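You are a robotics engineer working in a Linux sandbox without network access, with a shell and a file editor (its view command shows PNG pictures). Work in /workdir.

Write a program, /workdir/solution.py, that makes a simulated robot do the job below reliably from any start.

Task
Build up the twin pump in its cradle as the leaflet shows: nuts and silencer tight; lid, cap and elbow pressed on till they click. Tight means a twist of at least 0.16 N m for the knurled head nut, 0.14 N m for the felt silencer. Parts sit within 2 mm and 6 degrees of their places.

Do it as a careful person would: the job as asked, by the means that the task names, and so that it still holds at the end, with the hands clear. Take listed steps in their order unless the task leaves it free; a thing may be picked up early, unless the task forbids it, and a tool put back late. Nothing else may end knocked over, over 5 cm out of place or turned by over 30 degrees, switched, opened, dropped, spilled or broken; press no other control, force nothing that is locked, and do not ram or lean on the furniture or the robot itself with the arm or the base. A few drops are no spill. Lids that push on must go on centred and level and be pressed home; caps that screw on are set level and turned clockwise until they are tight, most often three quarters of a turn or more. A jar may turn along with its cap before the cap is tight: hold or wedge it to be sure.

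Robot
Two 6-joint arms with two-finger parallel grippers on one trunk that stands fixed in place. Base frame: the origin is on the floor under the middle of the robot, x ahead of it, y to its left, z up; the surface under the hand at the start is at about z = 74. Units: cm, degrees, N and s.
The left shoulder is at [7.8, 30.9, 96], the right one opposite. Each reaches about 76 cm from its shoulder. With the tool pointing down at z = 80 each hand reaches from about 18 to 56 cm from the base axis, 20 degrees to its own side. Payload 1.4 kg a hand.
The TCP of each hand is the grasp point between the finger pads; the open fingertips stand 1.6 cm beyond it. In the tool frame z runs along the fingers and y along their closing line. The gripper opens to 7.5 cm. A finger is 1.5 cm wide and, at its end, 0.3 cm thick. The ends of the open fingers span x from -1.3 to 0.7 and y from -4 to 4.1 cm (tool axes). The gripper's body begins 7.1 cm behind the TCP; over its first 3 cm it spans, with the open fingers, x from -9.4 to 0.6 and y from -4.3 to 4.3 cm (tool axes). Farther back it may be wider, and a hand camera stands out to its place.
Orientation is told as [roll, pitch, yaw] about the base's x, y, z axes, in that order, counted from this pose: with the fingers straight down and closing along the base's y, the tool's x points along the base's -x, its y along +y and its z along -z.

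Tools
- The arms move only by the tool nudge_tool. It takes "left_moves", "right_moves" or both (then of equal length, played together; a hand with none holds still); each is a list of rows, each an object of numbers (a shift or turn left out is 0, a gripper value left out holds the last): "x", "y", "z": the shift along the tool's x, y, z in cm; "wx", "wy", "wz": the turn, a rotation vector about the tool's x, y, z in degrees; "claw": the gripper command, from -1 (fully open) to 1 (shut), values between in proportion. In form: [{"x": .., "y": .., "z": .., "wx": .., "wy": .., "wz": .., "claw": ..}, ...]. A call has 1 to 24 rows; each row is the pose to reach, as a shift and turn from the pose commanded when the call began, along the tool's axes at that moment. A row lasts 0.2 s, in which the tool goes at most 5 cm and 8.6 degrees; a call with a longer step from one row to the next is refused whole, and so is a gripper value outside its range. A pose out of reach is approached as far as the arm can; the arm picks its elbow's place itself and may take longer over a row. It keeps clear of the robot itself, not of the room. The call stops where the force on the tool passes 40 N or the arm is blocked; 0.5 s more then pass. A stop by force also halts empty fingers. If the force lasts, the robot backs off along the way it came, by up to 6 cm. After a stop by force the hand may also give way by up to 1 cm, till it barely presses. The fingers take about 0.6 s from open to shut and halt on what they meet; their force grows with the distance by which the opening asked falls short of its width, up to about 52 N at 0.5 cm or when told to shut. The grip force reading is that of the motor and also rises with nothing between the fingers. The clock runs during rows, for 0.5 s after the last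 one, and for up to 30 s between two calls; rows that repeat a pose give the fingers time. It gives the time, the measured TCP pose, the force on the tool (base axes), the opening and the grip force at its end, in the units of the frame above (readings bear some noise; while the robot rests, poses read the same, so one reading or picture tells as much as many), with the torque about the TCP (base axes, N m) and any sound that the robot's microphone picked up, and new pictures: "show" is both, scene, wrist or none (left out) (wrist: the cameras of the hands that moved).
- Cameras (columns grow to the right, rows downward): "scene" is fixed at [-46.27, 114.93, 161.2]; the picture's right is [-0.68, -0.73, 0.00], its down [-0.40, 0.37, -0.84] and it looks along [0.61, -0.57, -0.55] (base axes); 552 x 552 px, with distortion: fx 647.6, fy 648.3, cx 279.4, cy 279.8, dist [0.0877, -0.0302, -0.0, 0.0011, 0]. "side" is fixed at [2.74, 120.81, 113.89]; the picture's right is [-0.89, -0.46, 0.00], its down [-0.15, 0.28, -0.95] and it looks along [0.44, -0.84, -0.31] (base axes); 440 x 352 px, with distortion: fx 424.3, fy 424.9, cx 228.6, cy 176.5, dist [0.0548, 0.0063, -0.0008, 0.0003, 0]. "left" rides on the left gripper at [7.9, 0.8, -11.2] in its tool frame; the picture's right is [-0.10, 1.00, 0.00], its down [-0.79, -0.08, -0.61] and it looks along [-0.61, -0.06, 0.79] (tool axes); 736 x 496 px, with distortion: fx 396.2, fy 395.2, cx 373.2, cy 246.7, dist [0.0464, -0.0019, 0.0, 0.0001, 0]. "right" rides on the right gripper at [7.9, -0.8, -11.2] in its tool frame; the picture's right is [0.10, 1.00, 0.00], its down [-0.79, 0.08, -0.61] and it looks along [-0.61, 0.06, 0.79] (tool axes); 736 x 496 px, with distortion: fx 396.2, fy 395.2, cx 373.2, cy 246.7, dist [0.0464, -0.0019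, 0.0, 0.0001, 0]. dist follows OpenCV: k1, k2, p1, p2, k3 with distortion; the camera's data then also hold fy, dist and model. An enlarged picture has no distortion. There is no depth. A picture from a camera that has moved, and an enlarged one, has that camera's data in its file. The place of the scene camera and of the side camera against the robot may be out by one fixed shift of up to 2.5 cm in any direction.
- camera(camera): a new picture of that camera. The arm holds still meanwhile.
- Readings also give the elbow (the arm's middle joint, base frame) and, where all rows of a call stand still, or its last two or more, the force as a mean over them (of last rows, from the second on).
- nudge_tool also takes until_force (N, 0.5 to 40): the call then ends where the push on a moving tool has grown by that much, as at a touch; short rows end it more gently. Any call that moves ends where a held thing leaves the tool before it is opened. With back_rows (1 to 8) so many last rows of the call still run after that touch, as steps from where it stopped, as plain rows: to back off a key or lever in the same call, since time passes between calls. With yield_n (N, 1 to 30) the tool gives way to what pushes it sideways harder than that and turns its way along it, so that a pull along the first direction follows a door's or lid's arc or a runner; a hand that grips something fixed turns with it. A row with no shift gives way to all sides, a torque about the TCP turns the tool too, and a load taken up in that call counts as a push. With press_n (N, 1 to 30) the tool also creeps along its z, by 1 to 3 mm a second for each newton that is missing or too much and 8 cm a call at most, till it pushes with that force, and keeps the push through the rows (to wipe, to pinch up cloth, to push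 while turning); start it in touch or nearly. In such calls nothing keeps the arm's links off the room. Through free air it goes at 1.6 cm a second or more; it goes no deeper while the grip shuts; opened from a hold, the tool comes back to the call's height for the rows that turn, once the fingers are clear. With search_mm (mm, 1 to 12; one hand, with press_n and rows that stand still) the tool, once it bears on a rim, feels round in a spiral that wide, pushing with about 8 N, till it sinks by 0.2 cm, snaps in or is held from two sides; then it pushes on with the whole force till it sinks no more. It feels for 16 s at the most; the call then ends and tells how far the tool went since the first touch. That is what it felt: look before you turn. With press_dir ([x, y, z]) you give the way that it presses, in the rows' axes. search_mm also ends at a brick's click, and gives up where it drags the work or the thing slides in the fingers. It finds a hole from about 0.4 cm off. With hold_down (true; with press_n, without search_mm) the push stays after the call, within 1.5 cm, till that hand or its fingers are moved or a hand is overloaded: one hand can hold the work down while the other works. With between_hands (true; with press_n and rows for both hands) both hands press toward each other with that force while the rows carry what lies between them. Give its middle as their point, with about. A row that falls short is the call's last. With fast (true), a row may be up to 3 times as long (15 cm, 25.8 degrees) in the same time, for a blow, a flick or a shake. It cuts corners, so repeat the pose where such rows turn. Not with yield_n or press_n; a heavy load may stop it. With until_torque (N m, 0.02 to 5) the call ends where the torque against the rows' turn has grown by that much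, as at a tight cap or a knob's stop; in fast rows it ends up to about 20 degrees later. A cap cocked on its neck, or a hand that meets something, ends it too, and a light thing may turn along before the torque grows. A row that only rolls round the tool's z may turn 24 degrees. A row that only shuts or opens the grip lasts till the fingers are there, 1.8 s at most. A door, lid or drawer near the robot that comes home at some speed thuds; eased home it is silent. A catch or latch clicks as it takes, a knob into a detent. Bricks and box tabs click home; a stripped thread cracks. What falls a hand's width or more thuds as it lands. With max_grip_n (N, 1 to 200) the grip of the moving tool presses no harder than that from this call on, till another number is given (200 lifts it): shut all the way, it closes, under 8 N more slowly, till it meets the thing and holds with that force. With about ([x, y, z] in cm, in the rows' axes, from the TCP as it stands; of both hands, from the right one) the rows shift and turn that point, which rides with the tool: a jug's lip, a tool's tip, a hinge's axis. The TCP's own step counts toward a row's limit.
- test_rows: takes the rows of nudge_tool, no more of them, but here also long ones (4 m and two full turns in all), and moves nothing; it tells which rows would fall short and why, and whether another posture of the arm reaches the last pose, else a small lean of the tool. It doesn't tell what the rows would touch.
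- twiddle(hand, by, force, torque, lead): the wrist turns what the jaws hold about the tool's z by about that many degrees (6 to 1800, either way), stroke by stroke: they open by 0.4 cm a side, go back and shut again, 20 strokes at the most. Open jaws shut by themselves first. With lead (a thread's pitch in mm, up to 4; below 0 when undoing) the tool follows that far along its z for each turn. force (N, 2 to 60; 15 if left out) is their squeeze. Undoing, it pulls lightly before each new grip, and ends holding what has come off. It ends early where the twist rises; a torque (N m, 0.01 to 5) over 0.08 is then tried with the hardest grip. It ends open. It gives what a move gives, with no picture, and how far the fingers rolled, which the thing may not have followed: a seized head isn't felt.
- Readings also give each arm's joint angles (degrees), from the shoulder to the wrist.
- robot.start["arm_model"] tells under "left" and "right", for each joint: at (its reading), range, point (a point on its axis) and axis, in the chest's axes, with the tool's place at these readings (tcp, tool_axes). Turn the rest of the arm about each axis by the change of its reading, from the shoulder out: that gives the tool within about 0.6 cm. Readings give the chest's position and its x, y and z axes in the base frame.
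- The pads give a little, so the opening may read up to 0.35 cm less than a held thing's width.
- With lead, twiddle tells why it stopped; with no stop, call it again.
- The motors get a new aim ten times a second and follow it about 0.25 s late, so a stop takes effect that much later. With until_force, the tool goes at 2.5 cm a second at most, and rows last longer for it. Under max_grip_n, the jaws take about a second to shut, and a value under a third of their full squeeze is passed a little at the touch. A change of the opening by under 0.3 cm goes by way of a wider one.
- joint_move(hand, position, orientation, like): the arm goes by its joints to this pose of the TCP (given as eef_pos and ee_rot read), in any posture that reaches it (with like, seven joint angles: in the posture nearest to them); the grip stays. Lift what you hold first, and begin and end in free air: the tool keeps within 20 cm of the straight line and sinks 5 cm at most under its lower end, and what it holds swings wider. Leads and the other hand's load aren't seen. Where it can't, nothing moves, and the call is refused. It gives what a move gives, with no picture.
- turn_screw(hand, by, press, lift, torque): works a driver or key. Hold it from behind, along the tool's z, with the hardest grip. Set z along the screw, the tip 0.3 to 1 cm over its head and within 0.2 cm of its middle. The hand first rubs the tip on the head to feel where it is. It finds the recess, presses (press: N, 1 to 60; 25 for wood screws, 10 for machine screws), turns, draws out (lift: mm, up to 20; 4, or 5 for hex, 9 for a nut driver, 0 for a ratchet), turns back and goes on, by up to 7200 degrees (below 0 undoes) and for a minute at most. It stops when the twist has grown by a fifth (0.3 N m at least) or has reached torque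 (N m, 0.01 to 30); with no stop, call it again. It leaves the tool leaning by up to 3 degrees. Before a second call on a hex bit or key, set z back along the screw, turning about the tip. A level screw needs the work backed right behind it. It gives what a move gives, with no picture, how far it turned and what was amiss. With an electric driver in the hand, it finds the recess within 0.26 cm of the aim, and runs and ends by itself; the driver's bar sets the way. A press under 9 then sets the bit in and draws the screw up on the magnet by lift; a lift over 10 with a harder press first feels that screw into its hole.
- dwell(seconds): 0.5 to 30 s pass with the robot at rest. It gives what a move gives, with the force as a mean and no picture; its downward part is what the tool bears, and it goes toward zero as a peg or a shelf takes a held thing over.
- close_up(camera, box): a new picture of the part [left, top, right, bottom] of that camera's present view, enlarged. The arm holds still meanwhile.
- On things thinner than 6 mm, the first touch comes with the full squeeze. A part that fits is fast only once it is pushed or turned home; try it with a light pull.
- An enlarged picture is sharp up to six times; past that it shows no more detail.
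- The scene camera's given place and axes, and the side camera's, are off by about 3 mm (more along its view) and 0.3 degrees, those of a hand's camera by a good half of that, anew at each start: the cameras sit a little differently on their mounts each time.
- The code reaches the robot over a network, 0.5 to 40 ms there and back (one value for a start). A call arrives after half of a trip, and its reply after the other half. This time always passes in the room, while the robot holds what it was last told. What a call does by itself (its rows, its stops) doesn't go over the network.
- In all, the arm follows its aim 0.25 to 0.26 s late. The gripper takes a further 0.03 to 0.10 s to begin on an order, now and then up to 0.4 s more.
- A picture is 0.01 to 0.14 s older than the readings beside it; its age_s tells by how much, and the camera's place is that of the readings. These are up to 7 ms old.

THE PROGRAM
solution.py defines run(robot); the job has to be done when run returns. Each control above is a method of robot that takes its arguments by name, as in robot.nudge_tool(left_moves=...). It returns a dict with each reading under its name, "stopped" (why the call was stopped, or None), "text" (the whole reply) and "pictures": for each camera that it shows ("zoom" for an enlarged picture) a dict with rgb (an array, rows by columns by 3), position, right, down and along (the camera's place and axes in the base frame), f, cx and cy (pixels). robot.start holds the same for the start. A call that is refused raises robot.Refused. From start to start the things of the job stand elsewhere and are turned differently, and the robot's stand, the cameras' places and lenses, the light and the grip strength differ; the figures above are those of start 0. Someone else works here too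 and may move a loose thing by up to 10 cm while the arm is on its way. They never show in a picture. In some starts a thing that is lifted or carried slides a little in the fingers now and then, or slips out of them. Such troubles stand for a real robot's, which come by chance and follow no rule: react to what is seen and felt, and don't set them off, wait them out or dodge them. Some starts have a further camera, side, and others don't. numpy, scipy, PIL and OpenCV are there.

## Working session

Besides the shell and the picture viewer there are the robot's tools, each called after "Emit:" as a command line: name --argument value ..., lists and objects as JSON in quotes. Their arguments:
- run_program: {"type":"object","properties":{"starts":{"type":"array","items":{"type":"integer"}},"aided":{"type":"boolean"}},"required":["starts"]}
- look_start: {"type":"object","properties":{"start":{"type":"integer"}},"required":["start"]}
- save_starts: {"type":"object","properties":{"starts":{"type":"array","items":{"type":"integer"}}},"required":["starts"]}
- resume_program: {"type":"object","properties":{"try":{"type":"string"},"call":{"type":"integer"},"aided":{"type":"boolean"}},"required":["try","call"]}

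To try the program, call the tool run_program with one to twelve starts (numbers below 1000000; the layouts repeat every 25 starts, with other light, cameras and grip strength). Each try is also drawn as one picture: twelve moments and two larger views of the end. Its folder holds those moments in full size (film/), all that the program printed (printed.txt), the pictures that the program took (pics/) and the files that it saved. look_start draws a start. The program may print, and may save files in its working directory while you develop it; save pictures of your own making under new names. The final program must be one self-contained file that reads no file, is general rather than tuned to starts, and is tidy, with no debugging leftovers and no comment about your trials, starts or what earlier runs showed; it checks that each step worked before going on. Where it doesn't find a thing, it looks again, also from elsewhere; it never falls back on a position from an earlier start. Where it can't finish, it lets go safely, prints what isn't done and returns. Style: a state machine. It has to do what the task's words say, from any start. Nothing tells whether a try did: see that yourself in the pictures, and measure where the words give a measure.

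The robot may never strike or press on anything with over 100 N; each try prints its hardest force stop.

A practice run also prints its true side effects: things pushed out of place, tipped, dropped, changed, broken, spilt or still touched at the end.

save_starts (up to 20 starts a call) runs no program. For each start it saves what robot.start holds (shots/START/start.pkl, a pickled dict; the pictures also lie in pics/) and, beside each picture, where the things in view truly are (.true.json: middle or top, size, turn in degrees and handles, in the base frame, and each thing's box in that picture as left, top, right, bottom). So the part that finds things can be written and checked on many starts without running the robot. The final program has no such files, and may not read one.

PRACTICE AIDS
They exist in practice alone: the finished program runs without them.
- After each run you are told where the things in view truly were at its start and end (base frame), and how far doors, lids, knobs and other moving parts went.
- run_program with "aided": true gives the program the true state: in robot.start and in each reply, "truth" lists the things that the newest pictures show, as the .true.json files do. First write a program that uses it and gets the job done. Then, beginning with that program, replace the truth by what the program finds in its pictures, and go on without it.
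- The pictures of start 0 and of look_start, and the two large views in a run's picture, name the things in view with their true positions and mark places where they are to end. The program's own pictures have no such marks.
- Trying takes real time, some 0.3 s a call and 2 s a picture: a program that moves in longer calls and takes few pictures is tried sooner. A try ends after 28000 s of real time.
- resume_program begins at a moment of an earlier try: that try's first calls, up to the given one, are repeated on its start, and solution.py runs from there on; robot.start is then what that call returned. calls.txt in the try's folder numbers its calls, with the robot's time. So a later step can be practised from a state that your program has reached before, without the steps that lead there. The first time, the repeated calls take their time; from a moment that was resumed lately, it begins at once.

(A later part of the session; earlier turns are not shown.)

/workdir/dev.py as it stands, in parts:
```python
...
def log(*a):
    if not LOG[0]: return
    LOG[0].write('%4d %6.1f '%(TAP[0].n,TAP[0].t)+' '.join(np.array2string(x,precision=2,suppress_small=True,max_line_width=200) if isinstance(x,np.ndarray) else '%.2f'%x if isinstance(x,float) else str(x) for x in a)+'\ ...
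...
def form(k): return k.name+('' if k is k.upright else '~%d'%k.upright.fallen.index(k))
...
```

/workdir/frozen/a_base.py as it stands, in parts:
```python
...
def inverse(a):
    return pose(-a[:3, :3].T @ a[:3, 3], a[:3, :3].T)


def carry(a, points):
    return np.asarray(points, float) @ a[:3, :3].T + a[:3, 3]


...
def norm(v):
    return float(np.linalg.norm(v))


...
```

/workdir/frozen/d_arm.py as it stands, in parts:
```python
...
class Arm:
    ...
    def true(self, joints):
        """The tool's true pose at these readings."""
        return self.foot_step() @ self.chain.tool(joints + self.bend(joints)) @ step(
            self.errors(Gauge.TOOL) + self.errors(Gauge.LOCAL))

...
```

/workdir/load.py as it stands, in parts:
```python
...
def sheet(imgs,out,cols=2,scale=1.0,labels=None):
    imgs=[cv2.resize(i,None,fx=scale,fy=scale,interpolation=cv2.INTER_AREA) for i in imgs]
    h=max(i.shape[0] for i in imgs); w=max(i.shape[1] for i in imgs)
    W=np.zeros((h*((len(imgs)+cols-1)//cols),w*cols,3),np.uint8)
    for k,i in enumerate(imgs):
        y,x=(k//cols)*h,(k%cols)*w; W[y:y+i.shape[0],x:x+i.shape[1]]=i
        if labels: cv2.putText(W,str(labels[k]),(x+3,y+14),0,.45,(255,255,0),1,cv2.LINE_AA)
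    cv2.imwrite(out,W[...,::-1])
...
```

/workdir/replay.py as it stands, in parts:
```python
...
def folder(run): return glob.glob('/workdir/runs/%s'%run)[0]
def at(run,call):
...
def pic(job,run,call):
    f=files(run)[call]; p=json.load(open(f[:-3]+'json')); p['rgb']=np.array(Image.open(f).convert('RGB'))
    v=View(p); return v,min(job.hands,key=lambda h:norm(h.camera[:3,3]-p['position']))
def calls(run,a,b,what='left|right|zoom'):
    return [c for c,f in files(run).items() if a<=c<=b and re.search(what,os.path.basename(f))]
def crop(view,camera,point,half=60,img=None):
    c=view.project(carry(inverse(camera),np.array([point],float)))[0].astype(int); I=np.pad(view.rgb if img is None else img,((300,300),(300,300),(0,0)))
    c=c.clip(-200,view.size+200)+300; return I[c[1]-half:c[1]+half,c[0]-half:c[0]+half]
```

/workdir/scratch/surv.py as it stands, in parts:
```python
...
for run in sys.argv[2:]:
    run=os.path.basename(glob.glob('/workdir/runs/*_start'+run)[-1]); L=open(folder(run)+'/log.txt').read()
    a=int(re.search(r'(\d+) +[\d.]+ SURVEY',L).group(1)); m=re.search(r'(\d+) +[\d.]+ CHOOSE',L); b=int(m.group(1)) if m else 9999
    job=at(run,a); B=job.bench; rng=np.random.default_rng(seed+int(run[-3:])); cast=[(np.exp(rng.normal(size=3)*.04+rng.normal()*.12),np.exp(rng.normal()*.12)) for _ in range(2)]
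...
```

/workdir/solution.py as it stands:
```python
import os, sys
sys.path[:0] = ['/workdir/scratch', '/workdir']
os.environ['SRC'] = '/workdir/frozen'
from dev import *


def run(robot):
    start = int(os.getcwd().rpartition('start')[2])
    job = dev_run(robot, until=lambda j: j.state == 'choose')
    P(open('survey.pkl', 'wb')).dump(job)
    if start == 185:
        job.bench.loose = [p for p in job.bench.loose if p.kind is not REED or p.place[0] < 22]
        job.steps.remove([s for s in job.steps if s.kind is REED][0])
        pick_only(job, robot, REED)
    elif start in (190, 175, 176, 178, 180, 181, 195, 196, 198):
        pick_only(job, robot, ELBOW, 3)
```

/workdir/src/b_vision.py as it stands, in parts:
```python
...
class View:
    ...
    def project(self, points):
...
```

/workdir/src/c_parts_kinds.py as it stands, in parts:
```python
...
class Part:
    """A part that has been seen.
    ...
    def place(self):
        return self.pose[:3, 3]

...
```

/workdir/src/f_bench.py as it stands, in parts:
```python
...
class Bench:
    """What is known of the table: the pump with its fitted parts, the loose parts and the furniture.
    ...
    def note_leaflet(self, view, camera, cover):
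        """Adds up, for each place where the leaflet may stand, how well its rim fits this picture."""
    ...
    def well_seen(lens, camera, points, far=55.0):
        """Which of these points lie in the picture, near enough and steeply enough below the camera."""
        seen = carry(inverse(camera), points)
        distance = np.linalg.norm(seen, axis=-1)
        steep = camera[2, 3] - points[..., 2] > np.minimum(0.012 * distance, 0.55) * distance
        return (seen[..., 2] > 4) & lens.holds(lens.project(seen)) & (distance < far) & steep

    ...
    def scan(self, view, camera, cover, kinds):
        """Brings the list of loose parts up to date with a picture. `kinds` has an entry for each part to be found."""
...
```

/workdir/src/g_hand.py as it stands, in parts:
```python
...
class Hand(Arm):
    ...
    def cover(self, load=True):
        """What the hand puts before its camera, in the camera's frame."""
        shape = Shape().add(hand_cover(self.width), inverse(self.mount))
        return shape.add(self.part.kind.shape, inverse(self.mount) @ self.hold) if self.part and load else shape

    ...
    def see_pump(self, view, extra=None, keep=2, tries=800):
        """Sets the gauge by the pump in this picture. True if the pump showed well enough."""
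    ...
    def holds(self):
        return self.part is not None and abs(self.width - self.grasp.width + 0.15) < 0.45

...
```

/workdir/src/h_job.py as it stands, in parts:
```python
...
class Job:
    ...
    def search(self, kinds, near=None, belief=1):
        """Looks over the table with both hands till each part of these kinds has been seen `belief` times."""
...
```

```bash
cd /workdir && cat src/b_vision.py
```

```text
# ---------------------------------------------------------------- shapes and their fit to pictures

def outline(length, width, radius=0.0, centre=(0, 0), corners=6):
    """Counter-clockwise corner points of a rounded rectangle."""
    points = []
    for quarter, (sx, sy) in enumerate(((1, 1), (-1, 1), (-1, -1), (1, -1))):
        for angle in np.linspace(0, np.pi / 2, corners if radius else 1) + quarter * np.pi / 2:
            points.append([sx * (length / 2 - radius) + radius * np.cos(angle),
                           sy * (width / 2 - radius) + radius * np.sin(angle)])
    return np.array(points) + centre


def circle(radius, centre=(0, 0), corners=48):
    angles = np.arange(corners) * 2 * np.pi / corners
    return radius * np.c_[np.cos(angles), np.sin(angles)] + centre


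def at_height(points, z):
    return np.c_[points, np.full(len(points), float(z))]


class Solid:
    """A convex body."""

    def __init__(self, planes, corners):
        self.planes, self.corners = planes, corners
        self.low, self.high = corners.min(0), corners.max(0)
        self.centre = (self.low + self.high) / 2
        self.radius = np.linalg.norm(corners - self.centre, axis=1).max()


class Shape:
    """Edges that show in a picture, and convex solids that hide edges."""

    def __init__(self, spacing=0.25, contrast=1.0):
        self.spacing, self.contrast = spacing, contrast
        self.points, self.tangents = np.zeros((0, 3)), np.zeros((0, 3))
        self.posts, self.solids = [], []

    def line(self, corners, closed=False):
        corners = np.array(corners, float)
        if closed:
            corners = np.r_[corners, corners[:1]]
        run = np.r_[0, np.cumsum(np.linalg.norm(np.diff(corners, axis=0), axis=1))]
        count = max(int(run[-1] / self.spacing + 0.37), 14 if closed else 2)
        marks = (np.arange(count) + 0.5) * run[-1] / count

        def along(s):
            return np.stack([np.interp(s, run, c) for c in corners.T], 1)
        self.points = np.r_[self.points, along(marks)]
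        self.tangents = np.r_[self.tangents, unit(along(marks + 0.02) - along(marks - 0.02))]
        return self

    def loop(self, points, z):
        return self.line(at_height(points, z), closed=True)

    def ring(self, radius, z, centre=(0, 0)):
        return self.loop(circle(radius, centre), z)

    def post(self, radius, start, end):
        """A round bar, of which the two flanks show."""
        self.posts.append((radius, np.array(start, float), np.array(end, float)))
        return self

    def solid(self, corners):
        corners = np.array(corners, float)
        self.solids.append(Solid(np.unique(ConvexHull(corners).equations.round(4), axis=0), corners))
        return self

    def prism(self, points, low, high):
        return self.solid(np.r_[at_height(points, low), at_height(points, high)])

    def block(self, points, low, high):
        return self.prism(points, low, high).loop(points, low).loop(points, high)

    def column(self, radius, low, high, centre=(0, 0)):
        self.post(radius, (*centre, low), (*centre, high))
        return self.prism(circle(radius, centre, 20), low, high)

    def add(self, other, where=np.eye(4), edges=True):
        rotation, shift = where[:3, :3], where[:3, 3]
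        if edges:
            self.points = np.r_[self.points, carry(where, other.points)]
            self.tangents = np.r_[self.tangents, other.tangents @ rotation.T]
            self.posts += [(r, carry(where, a), carry(where, b)) for r, a, b in other.posts]
        for solid in other.solids:
            normals = solid.planes[:, :3] @ rotation.T
            self.solids.append(Solid(np.c_[normals, solid.planes[:, 3] - normals @ shift], carry(where, solid.corners)))
        return self

    def hides(self, eye, points, grow=-0.03):
        """Tells for each point whether a solid lies between it and the eye."""
        hidden = np.zeros(len(points), bool)
        rays = points - eye
        directions = unit(rays)
        for solid in self.solids:
            planes, offset = solid.planes, solid.centre - eye
            near = np.flatnonzero(~hidden & (offset @ offset - (directions @ offset) ** 2 < (solid.radius + 0.3) ** 2))
            if not len(near):
                continue
            rate = rays[near] @ planes[:, :3].T
            rate[np.abs(rate) < 1e-9] = 1e-9
            cross = (grow - planes[:, :3] @ eye - planes[:, 3]) / rate
            enter = np.where(rate < 0, cross, 0).max(1)
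            leave = np.where(rate > 0, cross, 1).min(1)
            hidden[near] = np.maximum(enter, 0) < np.minimum(leave, 1)
        return hidden

    def edges(self, eye):
        """Points and tangents of all edges as seen from the eye, hidden ones included."""
        points, tangents = [self.points], [self.tangents]
        for radius, start, end in self.posts:
            axis = unit(end - start)
            toward = eye - start - axis * ((eye - start) @ axis)
            ratio = min(radius / max(norm(toward), 1e-6), 1.0)
            toward = unit(toward)
            count = max(int(norm(end - start) / self.spacing + 0.37), 2)
            spine = start + np.outer((np.arange(count) + 0.5) / count, end - start)
            for side in (-1, 1):
                points.append(spine + radius * (ratio * toward + side * np.sqrt(1 - ratio ** 2) * np.cross(axis, toward)))
                tangents.append(np.tile(axis, (count, 1)))
        return np.concatenate(points), np.concatenate(tangents)

    def gaps(self, centres, radii, enough):
        """How far each ball is from the solids, at least; gaps wider than `enough` are not told apart."""
        flat = centres.reshape(-1, 3)
        radii = np.broadcast_to(radii, centres.shape[:-1]).ravel()
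        gaps = np.full(len(flat), float(enough))
        low, high = flat.T - radii - enough, flat.T + radii + enough
        lowest, highest = low.min(1), high.max(1)
        for solid in self.solids:
            if (lowest > solid.high).any() or (highest < solid.low).any():
                continue
            near = np.flatnonzero((low[2] < solid.high[2]) & (low[1] < solid.high[1]) & (high[1] > solid.low[1]))
            near = near[(low[0, near] < solid.high[0]) & (high[0, near] > solid.low[0])]
            outside = (flat[near] @ solid.planes[:, :3].T + solid.planes[:, 3]).max(1)
            beyond = np.maximum(np.maximum(solid.low - flat[near], flat[near] - solid.high), 0)
            outside = np.where(outside > 0, np.maximum(outside, np.linalg.norm(beyond, axis=1)), outside)
            gaps[near] = np.minimum(gaps[near], outside - radii[near])
        return gaps.reshape(centres.shape[:-1])


class View:
    """One picture with its lens."""

    BINS = 8

    def __init__(self, picture):
        self.rgb = np.ascontiguousarray(picture["rgb"], np.uint8)
        self.size = np.array(self.rgb.shape[1::-1])
        self.focal = np.array([picture["f"], picture.get("fy", picture["f"])], float)
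        self.centre = np.array([picture["cx"], picture["cy"]], float)
        self.dist = np.array(picture.get("dist", np.zeros(5)), float)
        self.stated = pose(picture["position"], Rotation.from_matrix(
            np.c_[picture["right"], picture["down"], picture["along"]]).as_matrix())
        self._slopes = self._distances = self._colours = None

    def project(self, points):
        depth = np.maximum(points[..., 2], 0.5)
        x, y = points[..., 0] / depth, points[..., 1] / depth
        if self.dist.any():
            k1, k2, p1, p2, _ = self.dist
            r2 = np.minimum(x * x + y * y, 3.0)
            gain = 1 + r2 * (k1 + k2 * r2) + 2 * (p2 * x + p1 * y)
            x, y = x * gain + p2 * r2, y * gain + p1 * r2
        return np.stack([x * self.focal[0] + self.centre[0], y * self.focal[1] + self.centre[1]], -1)

    def rays(self, pixels):
        flat = (np.asarray(pixels, float).reshape(-1, 1, 2) - self.centre) / self.focal
        flat = cv2.undistortPoints(flat, np.eye(3), self.dist)[:, 0]
        return np.c_[flat, np.ones(len(flat))]

    def holds(self, pixels, border=3):
        x, y = pixels[..., 0], pixels[..., 1]
        return (x > border) & (y > border) & (x < self.size[0] - 1 - border) & (y < self.size[1] - 1 - border)

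    def colours(self):
        """For each colour name, how well each pixel fits it, from 0 to 1."""
        if self._colours is None:
            red, green, blue = cv2.split(cv2.GaussianBlur(self.rgb.astype(np.float32), (0, 0), 0.9))
            light = (red + green + blue) / 3 + 6
            greens = np.array([(green - red) / 0.42, (green - blue) / 0.2]) / light
            greenish = greens.min(0)[::4, ::4] > 0.3
            if greenish.mean() > 0.25:
                greens /= np.median(greens[:, ::4, ::4][:, greenish], axis=1).clip(0.55, 1)[:, None, None]
            greenness = greens.min(0)
            level = light / self.mat_light(light, greenness > 0.55)
            warmth, redness = (np.minimum(red, green) - blue) / light, (red - green) / light

            def over(value, low, high):
                return np.clip((value - low) / (high - low), 0, 1)
            maps = {"mat": over(greenness, 0.35, 0.65) * over(level, 0.25, 0.45),
                    "red": over(redness, 0.35, 0.7) * over(warmth, 0.4, 0.25),
                    "copper": over(redness, 0.2, 0.4) * over(warmth, 0.15, 0.3),
                    "yellow": over(warmth, 0.15, 0.4) * over(redness, -0.15, -0.03)
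                    * over(redness - 0.5 * np.maximum(warmth - 0.45, 0), 0.6, 0.4),
                    "blue": over((blue - np.maximum(red, green)) / light, 0.12, 0.35)}
            maps["plain"] = 1 - np.max(list(maps.values()), 0)
            maps["dark"] = np.maximum(maps["plain"] * over(level, 1.3, 0.9), over(level, 0.7, 0.5))
            maps["light"] = maps["plain"] * over(level, 0.9, 1.3)
            maps["brass"] = np.maximum(maps["yellow"], over(warmth, 0.3, 0.5) * (redness < 0))
            maps["paper"] = over(level, 1.1, 1.5) * over((red - blue) / light, -0.12, -0.04)
            self._colours = maps
        return self._colours

    def mat_light(self, light, mat):
        """How bright the mat is about each pixel, so that things in the shade keep their colours."""
        usual = np.median(light[mat]) if mat.mean() > 0.03 else 75.0
        total, weight = (cv2.GaussianBlur(values[::4, ::4].astype(np.float32), (0, 0), 7) for values in (light * mat, mat))
        return cv2.resize(((total + 0.05 * usual) / (weight + 0.05)).clip(0.55 * usual, usual), tuple(self.size.tolist()))

    def colour(self, name, pixels):
        """How well these pixels fit a colour, or miss it if its name begins with "not"."""
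        cells = np.rint(pixels.clip(0, self.size - 1)).astype(int)
        values = self.colours()[name.split()[-1]][cells[..., 1], cells[..., 0]]
        return 1 - values if name.startswith("not") else values

    def slopes(self):
        """Colour gradients along the columns and the rows, scaled so that 1 is a faint edge."""
        if self._slopes is None:
            light = cv2.GaussianBlur(np.sqrt(self.rgb.astype(np.float32) + 12), (0, 0), 0.9)
            mixed = cv2.transform(light, np.array([[.58, .58, .58], [1.2, -1.2, 0], [.6, .6, -1.2]], np.float32))
            gx, gy = (cv2.Sobel(mixed, cv2.CV_32F, *order, scale=0.125) for order in ((1, 0), (0, 1)))
            grain = np.median(np.linalg.norm(gx[::4, ::4], axis=2))
            scale = 1 / max(0.045, 2.5 * grain)
            self._slopes = gx * scale, gy * scale
        return self._slopes

    def distances(self):
        """For each edge direction, the distance to the nearest edge of that direction, at half size."""
        if self._distances is None:
            gx, gy = self.slopes()
            xx, yy, xy = (gx * gx).sum(2), (gy * gy).sum(2), (gx * gy).sum(2)
            angle = 0.5 * np.arctan2(2 * xy, xx - yy)
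            strength = np.sqrt(np.hypot(2 * xy, xx - yy)) * 100
            found = cv2.Canny(*((strength * f(angle)).clip(-3e4, 3e4).astype(np.int16) for f in (np.cos, np.sin)),
                              110, 200, L2gradient=True)
            rows, columns = np.nonzero(found)
            bins = angle[rows, columns] * self.BINS / np.pi
            maps = []
            for k in range(self.BINS):
                free = np.ones((self.size[::-1] + 1) // 2, np.uint8)
                alike = np.abs(wrap(bins - k, self.BINS)) < 0.9
                free[rows[alike] // 2, columns[alike] // 2] = 0
                maps.append(np.minimum(cv2.distanceTransform(free, cv2.DIST_L2, 3) * 2, 255).astype(np.uint8))
            self._distances = np.array(maps)
        return self._distances

    def peaks(self, pixels, normals, reach, contrast=1.0, count=4):
        """The nearest strong edges along each normal: their offsets and their weights."""
        offsets = np.arange(-reach, reach + 1, dtype=np.float32)
        grid = (pixels[:, None] + offsets[None, :, None] * normals[:, None]).astype(np.float32)
        tangent = (normals[:, None, ::-1] * [1.5, -1.5]).astype(np.float32)
        gx, gy = (sum(cv2.remap(g, grid + k * tangent, None, cv2.INTER_LINEAR) for k in (-1, 0, 1)) / 3
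                  for g in self.slopes())
        nx, ny = normals[:, 0, None, None], normals[:, 1, None, None]
        power = np.sqrt(((gx * nx + gy * ny) ** 2).sum(2))
        aside = np.sqrt(((gy * nx - gx * ny) ** 2).sum(2))
        left, middle, right = power[:, :-2], power[:, 1:-1], power[:, 2:]
        clean = np.maximum(middle - 1.6 * aside[:, 1:-1], 0)
        weight = ((middle > left) & (middle >= right)) * clean ** 2 / (clean ** 2 + 1.5 * contrast ** 2)
        weight *= 0.6 + 0.4 * middle / (middle.max(1, keepdims=True) + 1e-6)
        place = offsets[1:-1] + 0.5 * (right - left) / np.maximum(2 * middle - left - right, 1e-6)
        best = np.argsort(-weight * np.exp(-(offsets[1:-1] / reach) ** 2), axis=1)[:, :count]
        return np.take_along_axis(place.clip(-reach, reach), best, 1), np.take_along_axis(weight, best, 1)


class Fit:
    """The pose of a shape in a camera's frame, from the edges in one picture.

    `guess` is the expected pose and `doubt` its covariance, as a step in the shape's frame.
    `cover` holds solids, in the camera's frame, that may hide the shape.
    """

    def __init__(self, view, shape, guess, doubt, cover=None):
        self.view, self.shape, self.cover = view, shape, cover
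        self.guess, self.doubt = guess, doubt
        self.pose, self.info = guess, np.zeros((6, 6))
        self.score, self.count, self.rank = 0.0, 0, -9.0
        self.measured = np.zeros(6)

    def visible(self, where):
        eye = inverse(where)[:3, 3]
        points, tangents = self.shape.edges(eye)
        seen = carry(where, points)
        keep = np.flatnonzero((seen[:, 2] > 2) & self.view.holds(self.view.project(seen)))
        keep = keep[~self.shape.hides(eye, points[keep])]
        if self.cover is not None:
            keep = keep[~self.cover.hides(np.zeros(3), seen[keep], 0.06)]
        return points[keep], tangents[keep]

    def linearise(self, where, points, tangents):
        """Pixels of the edge points, their normals, and how the pixels move with a step."""
        seen = carry(where, points)
        pixels = self.view.project(seen)
        by_shift = np.stack([(self.view.project(seen + 0.01 * axis) - pixels) / 0.01 for axis in where[:3, :3].T], 2)
        by_turn = np.radians(np.cross(points[:, None], by_shift))
        normals = unit(np.einsum("nij,nj->ni", by_shift, tangents))[:, ::-1] * [1, -1]
        return pixels, normals, np.concatenate([by_shift, by_turn], 2)

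    def search(self, keep=3, tries=1500):
        """Scatters poses over the doubt and returns those that lie best on the picture's edges."""
        points, tangents = self.visible(self.guess)
        if len(points) < 12:
            return []
        random = np.random.default_rng(0)
        some = random.permutation(len(points))[:160]
        points, tangents = points[some], tangents[some]
        _, normals, moves = self.linearise(self.guess, points, tangents)
        root = np.linalg.cholesky(self.doubt)
        _, gains, axes = np.linalg.svd((moves @ root).reshape(-1, 6) / np.sqrt(len(points)), full_matrices=False)
        maps = self.view.distances()
        bins = np.rint(np.arctan2(normals[:, 1], normals[:, 0]) * View.BINS / np.pi).astype(int) % View.BINS
        draws = np.r_[np.zeros((1, 6)), random.normal(size=(tries, 6)) * 1.2]
        blur = max(gains[0] * 0.5, 4.0)
        while True:
            steps = draws @ axes @ root.T
            moved = points @ Rotation.from_rotvec(steps[:, 3:], degrees=True).as_matrix().transpose(0, 2, 1)
            pixels = self.view.project(carry(self.guess, moved + steps[:, None, :3]))
            cell = (pixels.clip(0, self.view.size - 1) / 2).astype(int)
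            miss = np.where(self.view.holds(pixels), maps[bins, cell[..., 1], cell[..., 0]] / blur, 0.8)
            cost = np.minimum(miss, 1).mean(1) + 0.003 * (draws ** 2).sum(1)
            order = np.argsort(cost)
            if blur <= 4.0:
                break
            blur = max(blur * 0.55, 4.0)
            parents = draws[order[:40]]
            jitter = random.normal(size=(tries // 2, 6)) * np.minimum(0.6 * blur / gains, 0.5)
            draws = np.r_[parents, parents[np.arange(tries // 2) % 40] + jitter]
        chosen = []
        for k in order[:200]:
            if len(chosen) < keep and all(norm((draws[k] - draws[j]) * gains) > 5 for j in chosen):
                chosen.append(k)
        return [self.guess @ step(steps[k]) for k in chosen]

    def refine(self, where, blurs=(4.0, 2.2, 1.2)):
        """Pulls the edges onto the picture from this pose, and keeps the result if it is the best so far."""
        stiffness = np.linalg.inv(self.doubt)
        points, tangents = self.visible(where)
        for blur in blurs:
            if blur == blurs[-1]:
                points, tangents = self.visible(where)
            if len(points) < 12:
                return self
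            pixels, normals, moves = self.linearise(where, points, tangents)
            rows = np.einsum("ni,nij->nj", normals, moves)
            places, weights = self.view.peaks(pixels, normals, int(3 * blur + 3), self.shape.contrast)
            offset, change = step_of(inverse(self.guess) @ where), np.zeros(6)
            for _ in range(6):
                miss = places - (rows @ change)[:, None]
                match = weights * np.exp(-0.5 * (miss / blur) ** 2)
                share = match / (match.sum(1, keepdims=True) + 0.15)
                scale = min(1.0, 60 / len(points)) / blur ** 2
                info = scale * rows.T @ (rows * share.sum(1)[:, None])
                pull = scale * rows.T @ (share * places).sum(1)
                change = np.linalg.solve(info + stiffness, pull - stiffness @ offset)
            where = where @ step(change)
        score = float(np.minimum(match.max(1) / 0.6, 1).mean())
        total = offset + change
        rank = score * len(points) / (len(points) + 15) - 0.003 * total @ stiffness @ total
        if rank > self.rank:
            self.pose, self.info, self.score, self.count, self.rank = where, info, score, len(points), rank
            self.measured = pull + info @ offset
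        return self

    def run(self, keep=3, tries=1500):
        self.refine(self.guess)
        for start in self.search(keep, tries) if keep else ():
            self.refine(start)
        return self.temper() if self.count else self

    def temper(self):
        """Allows for small errors of the shape's own measures, which tell most on its distance."""
        eye = inverse(self.pose)[:3, 3]
        points = self.visible(self.pose)[0]
        if len(points):
            size = max(np.sqrt(points.var(0).sum()), 0.5)
            ray = np.r_[eye - points.mean(0), 0, 0, 0] * 0.01 / size
            damping = np.linalg.inv(np.eye(6) + self.info @ (np.outer(ray, ray) + spread(0.005, 0.3 / size)))
            self.info, self.measured = damping @ self.info, damping @ self.measured
            self.pose = self.guess @ step(self.left @ self.measured)
        return self

    @property
    def left(self):
        """The covariance of the fitted pose."""
        return np.linalg.inv(self.info + np.linalg.inv(self.doubt))

    @property
    def offset(self):
        return step_of(inverse(self.guess) @ self.pose)




class Paint:
    """The colours of a thing: groups of points in its frame, each with the colour that should show there.

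    A group may hold several sets of points; each of its points then needs the colour in one set only.
    """

    def __init__(self, *groups):
        self.groups = [(name, np.array(sets, float), enough) for name, enough, *sets in groups]

    def match(self, view, poses, hidden=None, count=None):
        """For poses in the camera's frame: how well the worst group fits, and the share of points in view."""
        worst, shown = np.ones(len(poses)), np.ones(len(poses))
        for name, sets, enough in self.groups[:count]:
            alive = np.flatnonzero(worst > 0.3)
            points = sets @ poses[alive, None, :3, :3].transpose(0, 1, 3, 2) + poses[alive, None, None, :3, 3]
            pixels = view.project(points)
            seen = view.holds(pixels) & (points[..., 2] > 3)
            if hidden is not None:
                cells = pixels.clip(0, view.size - 1).astype(int)
                seen &= ~hidden[cells[..., 1], cells[..., 0]]
            values, seen = view.colour(name, pixels).max(1), seen.all(1)
            mean = ((values * seen).sum(1) + 0.27) / (seen.sum(1) + 0.3)
            worst[alive] = np.minimum(worst[alive], np.minimum(mean / enough, 1) * (0.85 + 0.15 * mean))
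            shown[alive] = np.minimum(shown[alive], seen.mean(1))
        return worst, shown
```

```bash
cd /workdir && grep -n "capacitor" runs/032_start170/log.txt | head -20 | cut -c1-220; grep -n "capacitor" runs/032_start160/log.txt | head -8 | cut -c1-220; cat dev.py
```

```text
1:   0    0.0 PREPARE capacitor  cpu 0
12:  14   15.6 FIND_PUMP capacitor  cpu 0
14:  14   15.6 CALIBRATE capacitor  cpu 1
21:  29   47.7 SURVEY capacitor  cpu 3
1:   0    0.0 PREPARE capacitor  cpu 0
12:  14   15.8 FIND_PUMP capacitor  cpu 0
14:  14   15.8 CALIBRATE capacitor  cpu 1
21:  27   43.3 SURVEY capacitor  cpu 3
"""dev wrapper: logs, checkpoints, overlays. solution.py = `from dev import *` + settings while developing"""
from load import *
import load, traceback, io
class Tap:
    def __init__(s,robot,count=0): s.r=robot; s.start=robot.start; s.Refused=robot.Refused; s.n=count; s.t=robot.start['time_s']; s.texts=open('texts.txt','w'); s.truth=None
    def __getattr__(s,name):
        def f(**kw):
            try: o=getattr(s.r,name)(**kw)
            finally: s.n+=1
            s.t=o.get('time_s',s.t); s.truth=o.get('truth') or s.truth
            if name not in('camera','close_up'): s.texts.write('#%d %s %s\n%s\n'%(s.n,name,{k:(len(v) if 'moves' in k else v) for k,v in kw.items()},o['text'])); s.texts.flush()
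            return o
        return f
TAP=[None]; LOG=[None]
def log(*a):
    if not LOG[0]: return
    LOG[0].write('%4d %6.1f '%(TAP[0].n,TAP[0].t)+' '.join(np.array2string(x,precision=2,suppress_small=True,max_line_width=200) if isinstance(x,np.ndarray) else '%.2f'%x if isinstance(x,float) else str(x) for x in a)+'\n'); LOG[0].flush()
class P(pickle.Pickler):
    def persistent_id(s,o):
        if isinstance(o,Tap): return 'robot'
        if isinstance(o,Kind): return 'kind:'+o.name+('' if o is o.upright else ':%d'%o.upright.fallen.index(o))
        if o is load.HOLDER: return 'HOLDER'
        if o is load.STAND: return 'STAND'
class U(pickle.Unpickler):
    def persistent_load(s,i):
        if not i.startswith('kind'): return TAP[0] if i=='robot' else getattr(load,i)
        w=i.split(':'); k=[k for k in KINDS if k.name==w[1]][0]
        return k.fallen[int(w[2])] if len(w)>2 else k
def form(k): return k.name+('' if k is k.upright else '~%d'%k.upright.fallen.index(k))
def wrapm(cls,name,after):
    old=getattr(cls,name)
    def new(s,*a,**k):
        r=old(s,*a,**k); after(s,r,*a,**k); return r
    setattr(cls,name,new)
NAMES={id(f.shape):form(f) for k in KINDS for f in [k]+k.fallen}; QUIET=[0]
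def fit_log(f,r,*a,**k):
    if QUIET[0] or not TAP[0]: return
    n=NAMES.get(id(f.shape),'pump' if len(f.shape.solids)>5 else 'other'); log('   fit',n,f.score,f.count,f.offset)
    os.makedirs('ov',exist_ok=True)
    if f.score<0.68 and f.count and n!='pump': cv2.imwrite('ov/%04d_%s.jpg'%(TAP[0].n,n.replace(' ','_')),overlay(f)[...,::-1],[1,85])
wrapm(Fit,'run',fit_log)
_scan=Bench.scan
def scan(s,*a):
    QUIET[0]=1
    try: _scan(s,*a)
    finally: QUIET[0]=0
    if TAP[0]: log('   scan',len(s.loose),'sure',sum(p.belief>1 for p in s.loose),[(form(p.kind),p.place[:2].round().tolist()) for p in s.loose if (p.belief<2 or p.kind is not p.kind.upright) and TAP[0].n>80][:3])
Bench.scan=scan
wrapm(Arm,'settle',lambda s,r,goal,point=(0,0,0),*a,**k: log('   settle',r,s.miss(goal,point)))
wrapm(Arm,'grip',lambda s,r,w,*a,**k: log('   grip',float(w),'->',s.width,s.reply[s.side+'_finger_force']))
def rel(s):
    if s.part is None: return (s.tool@[0,0,1.5,1])[:3]
    T=inverse(s.gauge.pump)@s.tool@s.hold; return np.r_[T[:3,3],turn_of(T@pose(yaw=-yaw_of(T)))[:2],yaw_of(T)]
wrapm(Hand,'sink',lambda s,r,d,*a: log('   sink',float(d),float(r),rel(s),s.force,s.clicks))
wrapm(Arm,'bear',lambda s,r,f,*a: log('   bear',f,rel(s),s.force,s.clicks))
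def st(h,tag):
    r=h.reply; T=inverse(h.gauge.pump)@h.tool
    lag=h.aim-h.joints-h.sag; J=h.rates(h.TIPS); Jm=np.r_[J[:3]*np.degrees(1)/100,J[3:]]
    W=np.linalg.solve(Jm.T,lag*h.STIFFNESS)
    log(tag,(T@[0,0,1.5,1])[:3],'yaw %.1f'%(yaw_of(T@pose(rotation=DOWNWARD))),'lag',lag,'W',W[[0,1,2,5]],'tq %.2f'%r[h.side+'_ft_torque'][2],'F',h.force,'w %.2f'%h.width,(r['stopped'] or '')[:60],r['text'].partition('heard:')[2][:20].split('\n')[0])
wrapm(Hand,'swing',lambda s,r,*a,**k: st(s,'   swing'))
wrapm(Hand,'see_hold',lambda s,r,*a: log('   hold',step_of(inverse(s.grasp.hold)@s.hold)))
_creep=Arm.creep
def creep(s,goal,point,scales,*a,**k):
    m=s.miss(goal,point); ch=s.best_change(m,point,scales); j=s.joints.copy(); a0=s.aim.copy(); _creep(s,goal,point,scales,*a,**k)

Arm.creep=creep
wrapm(Hand,'see_part',lambda s,r,p,d: log('   see',r,p.place,yaw_of(p.pose),'tips',carry(s.tool,s.TIPS)) if d==0.5 or not r else None)
wrapm(Hand,'see_seated',lambda s,r,p,*a: log('   seated',r,p.place,tilt_of(p.pose)))
wrapm(Arm,'regain',lambda s,r: log('   regain',s.astray,s.aim-s.joints))
def describe(job):
    p=job.plan
    if job.state=='approach' and p: return '%s %s at %s tilt %s cost %.1f -> %s'%(p.hand.side,form(p.part.kind),p.part.place[:2].round(1),p.grasp.tilt if p.grasp else '',p.cost,'seat' if p.then=='bring' else 'drag %s dip %.1f'%(p.target[:2].round(1),p.grasp.depth) if p.then=='drag' else p.target[:2,3].round(1))
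    return ''
class Bug(Exception): pass
def log_truth(job):
    T=TAP[0].truth; T=T.get('things',T) if isinstance(T,dict) else T
    if T: json.dump(T,open('ck/%d.truth.json'%TAP[0].n,'w'),default=lambda x:np.asarray(x).tolist())
def retest(job,plan):
    log('RETEST'); keep=job.plan; job.plan=plan; job.bench.fitted.remove(plan.part)
    try: job.screw(); job.fitter.see_seated(plan.part)
    except Trouble as t: log('RETEST failed',t); job.fitter.back_off()
    job.bench.fitted.append(plan.part); job.plan=keep; log('RETEST end')
RETEST=[False]
def dev_run(robot,resume=None,setup=None,until=None):
    """resume=(try folder, call)"""
    TAP[0]=Tap(robot,resume[1] if resume else 0); LOG[0]=open('log.txt','w'); os.makedirs('ck',exist_ok=True)
    if resume:
        job=U(open('/workdir/runs/%s/ck/%d.pkl'%resume,'rb')).load()
    else: job=Job(TAP[0])
    if setup: setup(job)
    return dev_loop(job,robot,until)
def dev_loop(job,robot,until=None):
    t0=time.process_time(); nuts=[]
    while job.state:
        for h in job.hands: h.lens._slopes=h.lens._distances=h.lens._colours=None; h.lens.rgb=None; h.reply={k:v for k,v in h.reply.items() if k!='pictures'}
        P(open('ck/%d.pkl'%TAP[0].n,'wb')).dump(job)
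        if until and until(job) or os.path.exists('/workdir/STOP') or os.path.exists('STOP'): break
        log(job.state.upper(),job.steps[0].kind.name if job.steps else '',describe(job),'cpu %.0f'%(time.process_time()-t0))
        n=len(job.bench.fitted)
        job.mishaps=(Trouble,robot.Refused,Bug)
        try: job.advance()
        except Exception:
            traceback.print_exc(limit=-3); log(traceback.format_exc()); job.troubles+=3; job.broken_off=job.state; job.state='recover' if job.troubles<=8 and job.state!='give_up' else None
        if job.state in('recover','give_up'): log('TROUBLE',job.broken_off)
        if len(job.bench.fitted)>n: p=job.bench.fitted[-1]; log('FITTED',p.kind.name,np.r_[p.place,turn_of(p.pose@pose(yaw=-yaw_of(p.pose)))[:2],yaw_of(p.pose)]); log_truth(job)
        if len(job.bench.fitted)>n and p.kind is NUT:
            nuts.append(job.plan)
            if RETEST[0] and len(nuts)%2==0: retest(job,nuts[-2])
    print('fitted',len(job.bench.fitted),'pump',job.bench.gauge.pump[:3,3] if job.bench.leaflets is not None else '')
    return job
def knock(job,kind,by=-30):
    """dev only: lays a part over without telling the bench"""
    P=Planner(job.bench,job.fitter,job.step); B=job.bench
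    for part in B.parts(kind):
        ob=B.obstacles(part); best=None
        for h in job.hands:
            for g in kind.grasps([35,25,15]):
                c,w=h.pick_costs(kind,g,part.level[None],ob)
                if np.isfinite(c[0]):
                    t=shifted(g.tool(w[0]),1.0*UP); t2=t@pose(rotation=turn([0,-by,0])); t2b=t@pose(rotation=turn([0,by,0]))
                    t2=max((t2,t2b),key=lambda t:-t[2,2])
                    c=c[0]+h.rate(t2[None],g.wide,ob,1.5,6,0.1)[0]+job.hands[0].random.uniform(0,2)
                    if np.isfinite(c) and (best is None or c<best[0]): best=c,h,g,w[0],t2
        if best: break
    if not best: log('KNOCK impossible',kind.name); return False
    c,h,g,w,t2=best; part.pose=w; log('KNOCK',kind.name,part.place)
    try:
        job.use(h).travel(h.joints_for(withdrawn(g.tool(part.level),1.5,Hand.CLEAR)),g.wide); h.look_around(job.needed); h.see_part(part,0.6)
        old=part.pose; h.pick(part,g)
        h.slide(shifted(t2,5*UP),2.0); low=carry(t2@h.hold,kind.hull)[:,2].min(); h.slide(shifted(t2,max(TABLE+0.5-low,TABLE+0.6-lowest_tip(t2))*UP),1.0)
        h.grip(g.wide,3); h.part=None; h.leave(1.5,9); part.pose=old; B.loose.append(part); h.zoom(carry(old,kind.hull)+np.sign(kind.hull-.1)*4); return True
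    except Trouble as t:
        log('KNOCK failed',t); h.grip(g.wide); h.part=None; h.back_off(); return False
def pick_only(job,robot,kind,rounds=1):
    """dev only: handles a kind up to the point of insertion, then sets it down"""
    first=[s for s in job.steps if s.kind is kind][0]; job.steps.remove(first); job.steps.insert(0,first)
    for k in range(rounds):
        job.moves=job.troubles=0; job.failed=[]; job.state='choose'
        dev_loop(job,robot,lambda j: j.moves>9 or j.troubles>3 or j.state=='insert')
        log('END',kind.name,job.state); ok=job.state=='insert'; print('END',kind.name,job.state)
        if any(h.part for h in job.hands):
            try: job.set_down()
            except Trouble as t: log('set_down failed',t); return False
        if not ok: return False
    return True
```

```bash
cd /workdir && ls runs/032_start170/ck runs/032_start160/ck; ls shots | head -40; tail -30 runs/032_start170/log.txt | cut -c1-200; cat runs/032_start170/printed.txt | head
```

```text
runs/032_start160/ck:
0.pkl
106.pkl
108.pkl
14.pkl
27.pkl
59.pkl
64.pkl
79.pkl
91.pkl
95.pkl

runs/032_start170/ck:
0.pkl
100.pkl
114.pkl
128.pkl
136.pkl
14.pkl
140.pkl
153.pkl
156.pkl
168.pkl
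171.pkl
183.pkl
185.pkl
29.pkl
96.pkl
0
1
10
11
12
13
14
15
16
17
18
19
2
20
21
22
23
24
3
4
5
6
7
8
9
 168  292.0 APPROACH elbow left elbow at [33.4  7.1] tilt 0 cost 0.5 -> seat cpu 0
 170  293.6    fit pump 0.92 243 [ 0.06 -0.04  0.02 -0.12 -0.1  -0.02]
 170  293.6    scan 19 sure 19 []
 171  293.6    fit elbow 0.78 196 [-0.08  0.18  0.02 -0.01 -0.06  0.39]
 171  293.6 TAKE elbow  cpu 1
 173  295.8    fit elbow 0.78 192 [ 0.08 -0.03  0.   -0.13  0.07 -0.05]
 178  300.0    settle True [-0.01 -0.02  0.2   0.19  0.02 -0.11]
 179  300.7    settle True [-0.06 -0.01 -0.08  0.24  0.1  -0.01]
 180  301.7    grip 2.06 -> 2.11 0.10
 181  302.6    grip 0.00 -> 1.49 58.70
 183  304.5    fit elbow 0.86 153 [ 0.04  0.03  0.03 -0.15 -0.24 -0.96]
 183  304.5    hold [ 0.04  0.03  0.03 -0.15 -0.24 -0.96]
 183  304.5 BRING elbow  cpu 2
 185  309.6    fit elbow 0.76 151 [ 0.01  0.03  0.02 -0.34 -0.02 -0.54]
 185  309.6    fit elbow 0.77 154 [ 0.    0.01  0.03 -0.5   0.04 -0.49]
 185  309.6    hold [ 0.01  0.03  0.02 -0.34 -0.02 -0.54]
 185  309.6    fit pump 0.87 674 [-0.06 -0.02 -0.01 -0.12  0.07  0.14]
 185  309.6 END elbow insert
 187  315.2    fit pump 0.92 217 [ 0.03 -0.09 -0.08 -0.19  0.03 -0.05]
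 187  315.2    scan 18 sure 18 []
 187  315.2    fit elbow 0.78 151 [ 0.02  0.02  0.03 -0.32 -0.06 -0.49]
 187  315.2    hold [ 0.02  0.02  0.03 -0.32 -0.06 -0.49]
 189  318.4    settle True [-0.01 -0.02  0.09 -0.14 -0.2   0.22]
 190  319.1    sink 0.31 0.28 [  -6.83  -16.03   -0.05    0.1     0.07 -119.82] [0.6 0.  2. ] 0
 191  319.8    sink 0.15 0.00 [  -6.84  -16.04   -0.06    0.09    0.07 -119.79] [1.2 0.  2. ] 0
 192  320.5    sink 0.15 0.01 [  -6.85  -16.03   -0.06    0.14    0.16 -119.79] [ 0.5 -0.2  1.7] 0
 193  321.5    bear [-0. -0. -2.] [  -6.77  -16.04   -0.08    0.07   -0.02 -119.77] [-2.3  0.8  0.6] 0
 194  322.4    bear [0. 0. 0.] [  -6.76  -15.98   -0.08    0.09    0.01 -119.67] [-4.3  2.9 -0.2] 0
 195  323.9    grip 2.16 -> 2.21 0.00
 196  324.8    grip 3.06 -> 3.13 0.20
fitted 0 pump [42.54 21.   74.29]
fitted 0 pump [42.5  20.96 74.28]
END elbow insert
fitted 0 pump [42.51 20.93 74.28]
END elbow insert
```

View /workdir/runs/032_start170/pics/000_scene.png

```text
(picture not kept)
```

```bash
cd /workdir && cat > scratch/c3.py <<'E'
from replay import *
Part.clarity=0.8
run=os.path.basename(glob.glob('/workdir/runs/*_start'+sys.argv[1])[-1]); lay=int(sys.argv[1])%25
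pos=None
for f in glob.glob('/workdir/shots/%d/pics/*.true.json'%lay):
    T=json.load(open(f)); T=T.get('things',T) if isinstance(T,dict) else T
    for t in T:
        if 'capacitor' in t['name'] and 'cap' != t['name']: pos=t
print(pos)
P0=np.array(pos.get('middle') or pos.get('top'),float)
L=open(folder(run)+'/log.txt').read()
a=int(re.search(r'(\d+) +[\d.]+ SURVEY',L).group(1)); m=re.search(r'(\d+) +[\d.]+ CHOOSE',L); b=int(m.group(1)) if m else 9999
job=at(run,a); B=job.bench
old=Bench.identify
def ident(s,view,camera,cover,hidden,part):
    p=part.place.copy(); r=old(s,view,camera,cover,hidden,part)
    if norm((p-P0)[:2])<5: print('    id',part.kind.name,p[:2].round(1),r,round(part.clarity,2))
    return r
Bench.identify=ident
ims=[];labs=[]
for c in calls(run,a+1,b):
    j=at(run,c); v,h0=pic(j,run,c); h=job.hands[j.hands.index(h0)]; h.joints,h.aim,h.width=h0.joints,h0.aim,h0.width
    h.see_pump(v); B.note_leaflet(v,h.camera,h.cover()); B.scan(v,h.camera,h.cover(),job.needed)
    s=carry(inverse(h.camera),P0[None]); vis=s[0,2]>3 and v.holds(v.project(s))[0]
    if vis:
        print(c,round(norm(s)),B.well_seen(v,h.camera,P0[None]+[0,0,3]),[(form(p.kind),p.place[:2].round(1).tolist(),p.belief) for p in B.loose if norm((p.place-P0)[:2])<5])
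        ims.append(crop(v,h.camera,P0,70)); labs.append(str(c))
sheet(ims,'tmp.png',4,2,labs)
E
./py scratch/c3.py 170
```

```text
{'name': 'twin pump capacitor', 'centre': [22.5, 29.8, 77.6], 'size': [3.0, 3.0, 7.1], 'yaw': 51.0, 'tilt': 0, 'foot_top_z': [74.0, 81.1]}Traceback (most recent call last):
  File "/workdir/scratch/c3.py", line 24, in <module>
    s=carry(inverse(h.camera),P0[None]); vis=s[0,2]>3 and v.holds(v.project(s))[0]
  File "/workdir/src/a_base.py", line 46, in carry
    return np.asarray(points, float) @ a[:3, :3].T + a[:3, 3]
           ~~~~~~~~~~~~~~~~~~~~~~~~~~^~~~~~~~~~~~~
ValueError: matmul: Input operand 1 has a mismatch in its core dimension 0, with gufunc signature (n?,k),(k,m?)->(n?,m?) (size 3 is different from 1)
```

```bash
cd /workdir && sed -i "s/pos.get('middle') or pos.get('top')/pos['centre']/" scratch/c3.py && ./py scratch/c3.py 170
```

```text
{'name': 'twin pump capacitor', 'centre': [22.5, 29.8, 77.6], 'size': [3.0, 3.0, 7.1], 'yaw': 51.0, 'tilt': 0, 'foot_top_z': [74.0, 81.1]}
    id sleeve [20.5 25.9] False 0.2
    id cap [20.5 27.4] False 0.13
    id cap [24.7 27.4] False 0.18
    id cap [22.3 27.1] False 0.22
    id nut [22.9 27.7] False 0.35
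    id nut [21.4 27.1] False 0.31
33 55 [False] []
35 71 [False] []
    id nut [23.5 30.4] False 0.38
    id capacitor [22.6 29.8] False 0.67
    id capacitor [18.4 28.3] False 0.1
    id sleeve [20.5 28.3] False 0.29
    id sleeve [22.9 29.2] False 0.32
    id sleeve [20.5 31. ] False 0.19
    id sleeve [25.6 30.4] False 0.1
    id reed valve [21.7 29.8] False 0.13
    id nut [22.6 31. ] False 0.28
50 38 [ True] []
    id sleeve [19.9 31.4] False 0.31
    id sleeve [22.  31.4] False 0.38
    id sleeve [19.9 29. ] False 0.18
    id sleeve [18.1 30.2] False 0.15
    id reed valve [21.1 30.2] False 0.15
    id nut [22.3 29. ] False 0.31
63 46 [ True] []
    id valve plate [18.8 32.7] False 0.16
    id capacitor [23.8 27.2] False 0.03
    id sleeve [20.8 30.8] False 0.53
    id sleeve [19.9 32.9] False 0.45
    id sleeve [22.6 32. ] False 0.26
    id reed valve [21.4 30.5] False 0.2
    id cap [22.3 29.6] False 0.16
    id nut [22.3 29.3] False 0.22
67 38 [ True] []
96 59 [False] []
```

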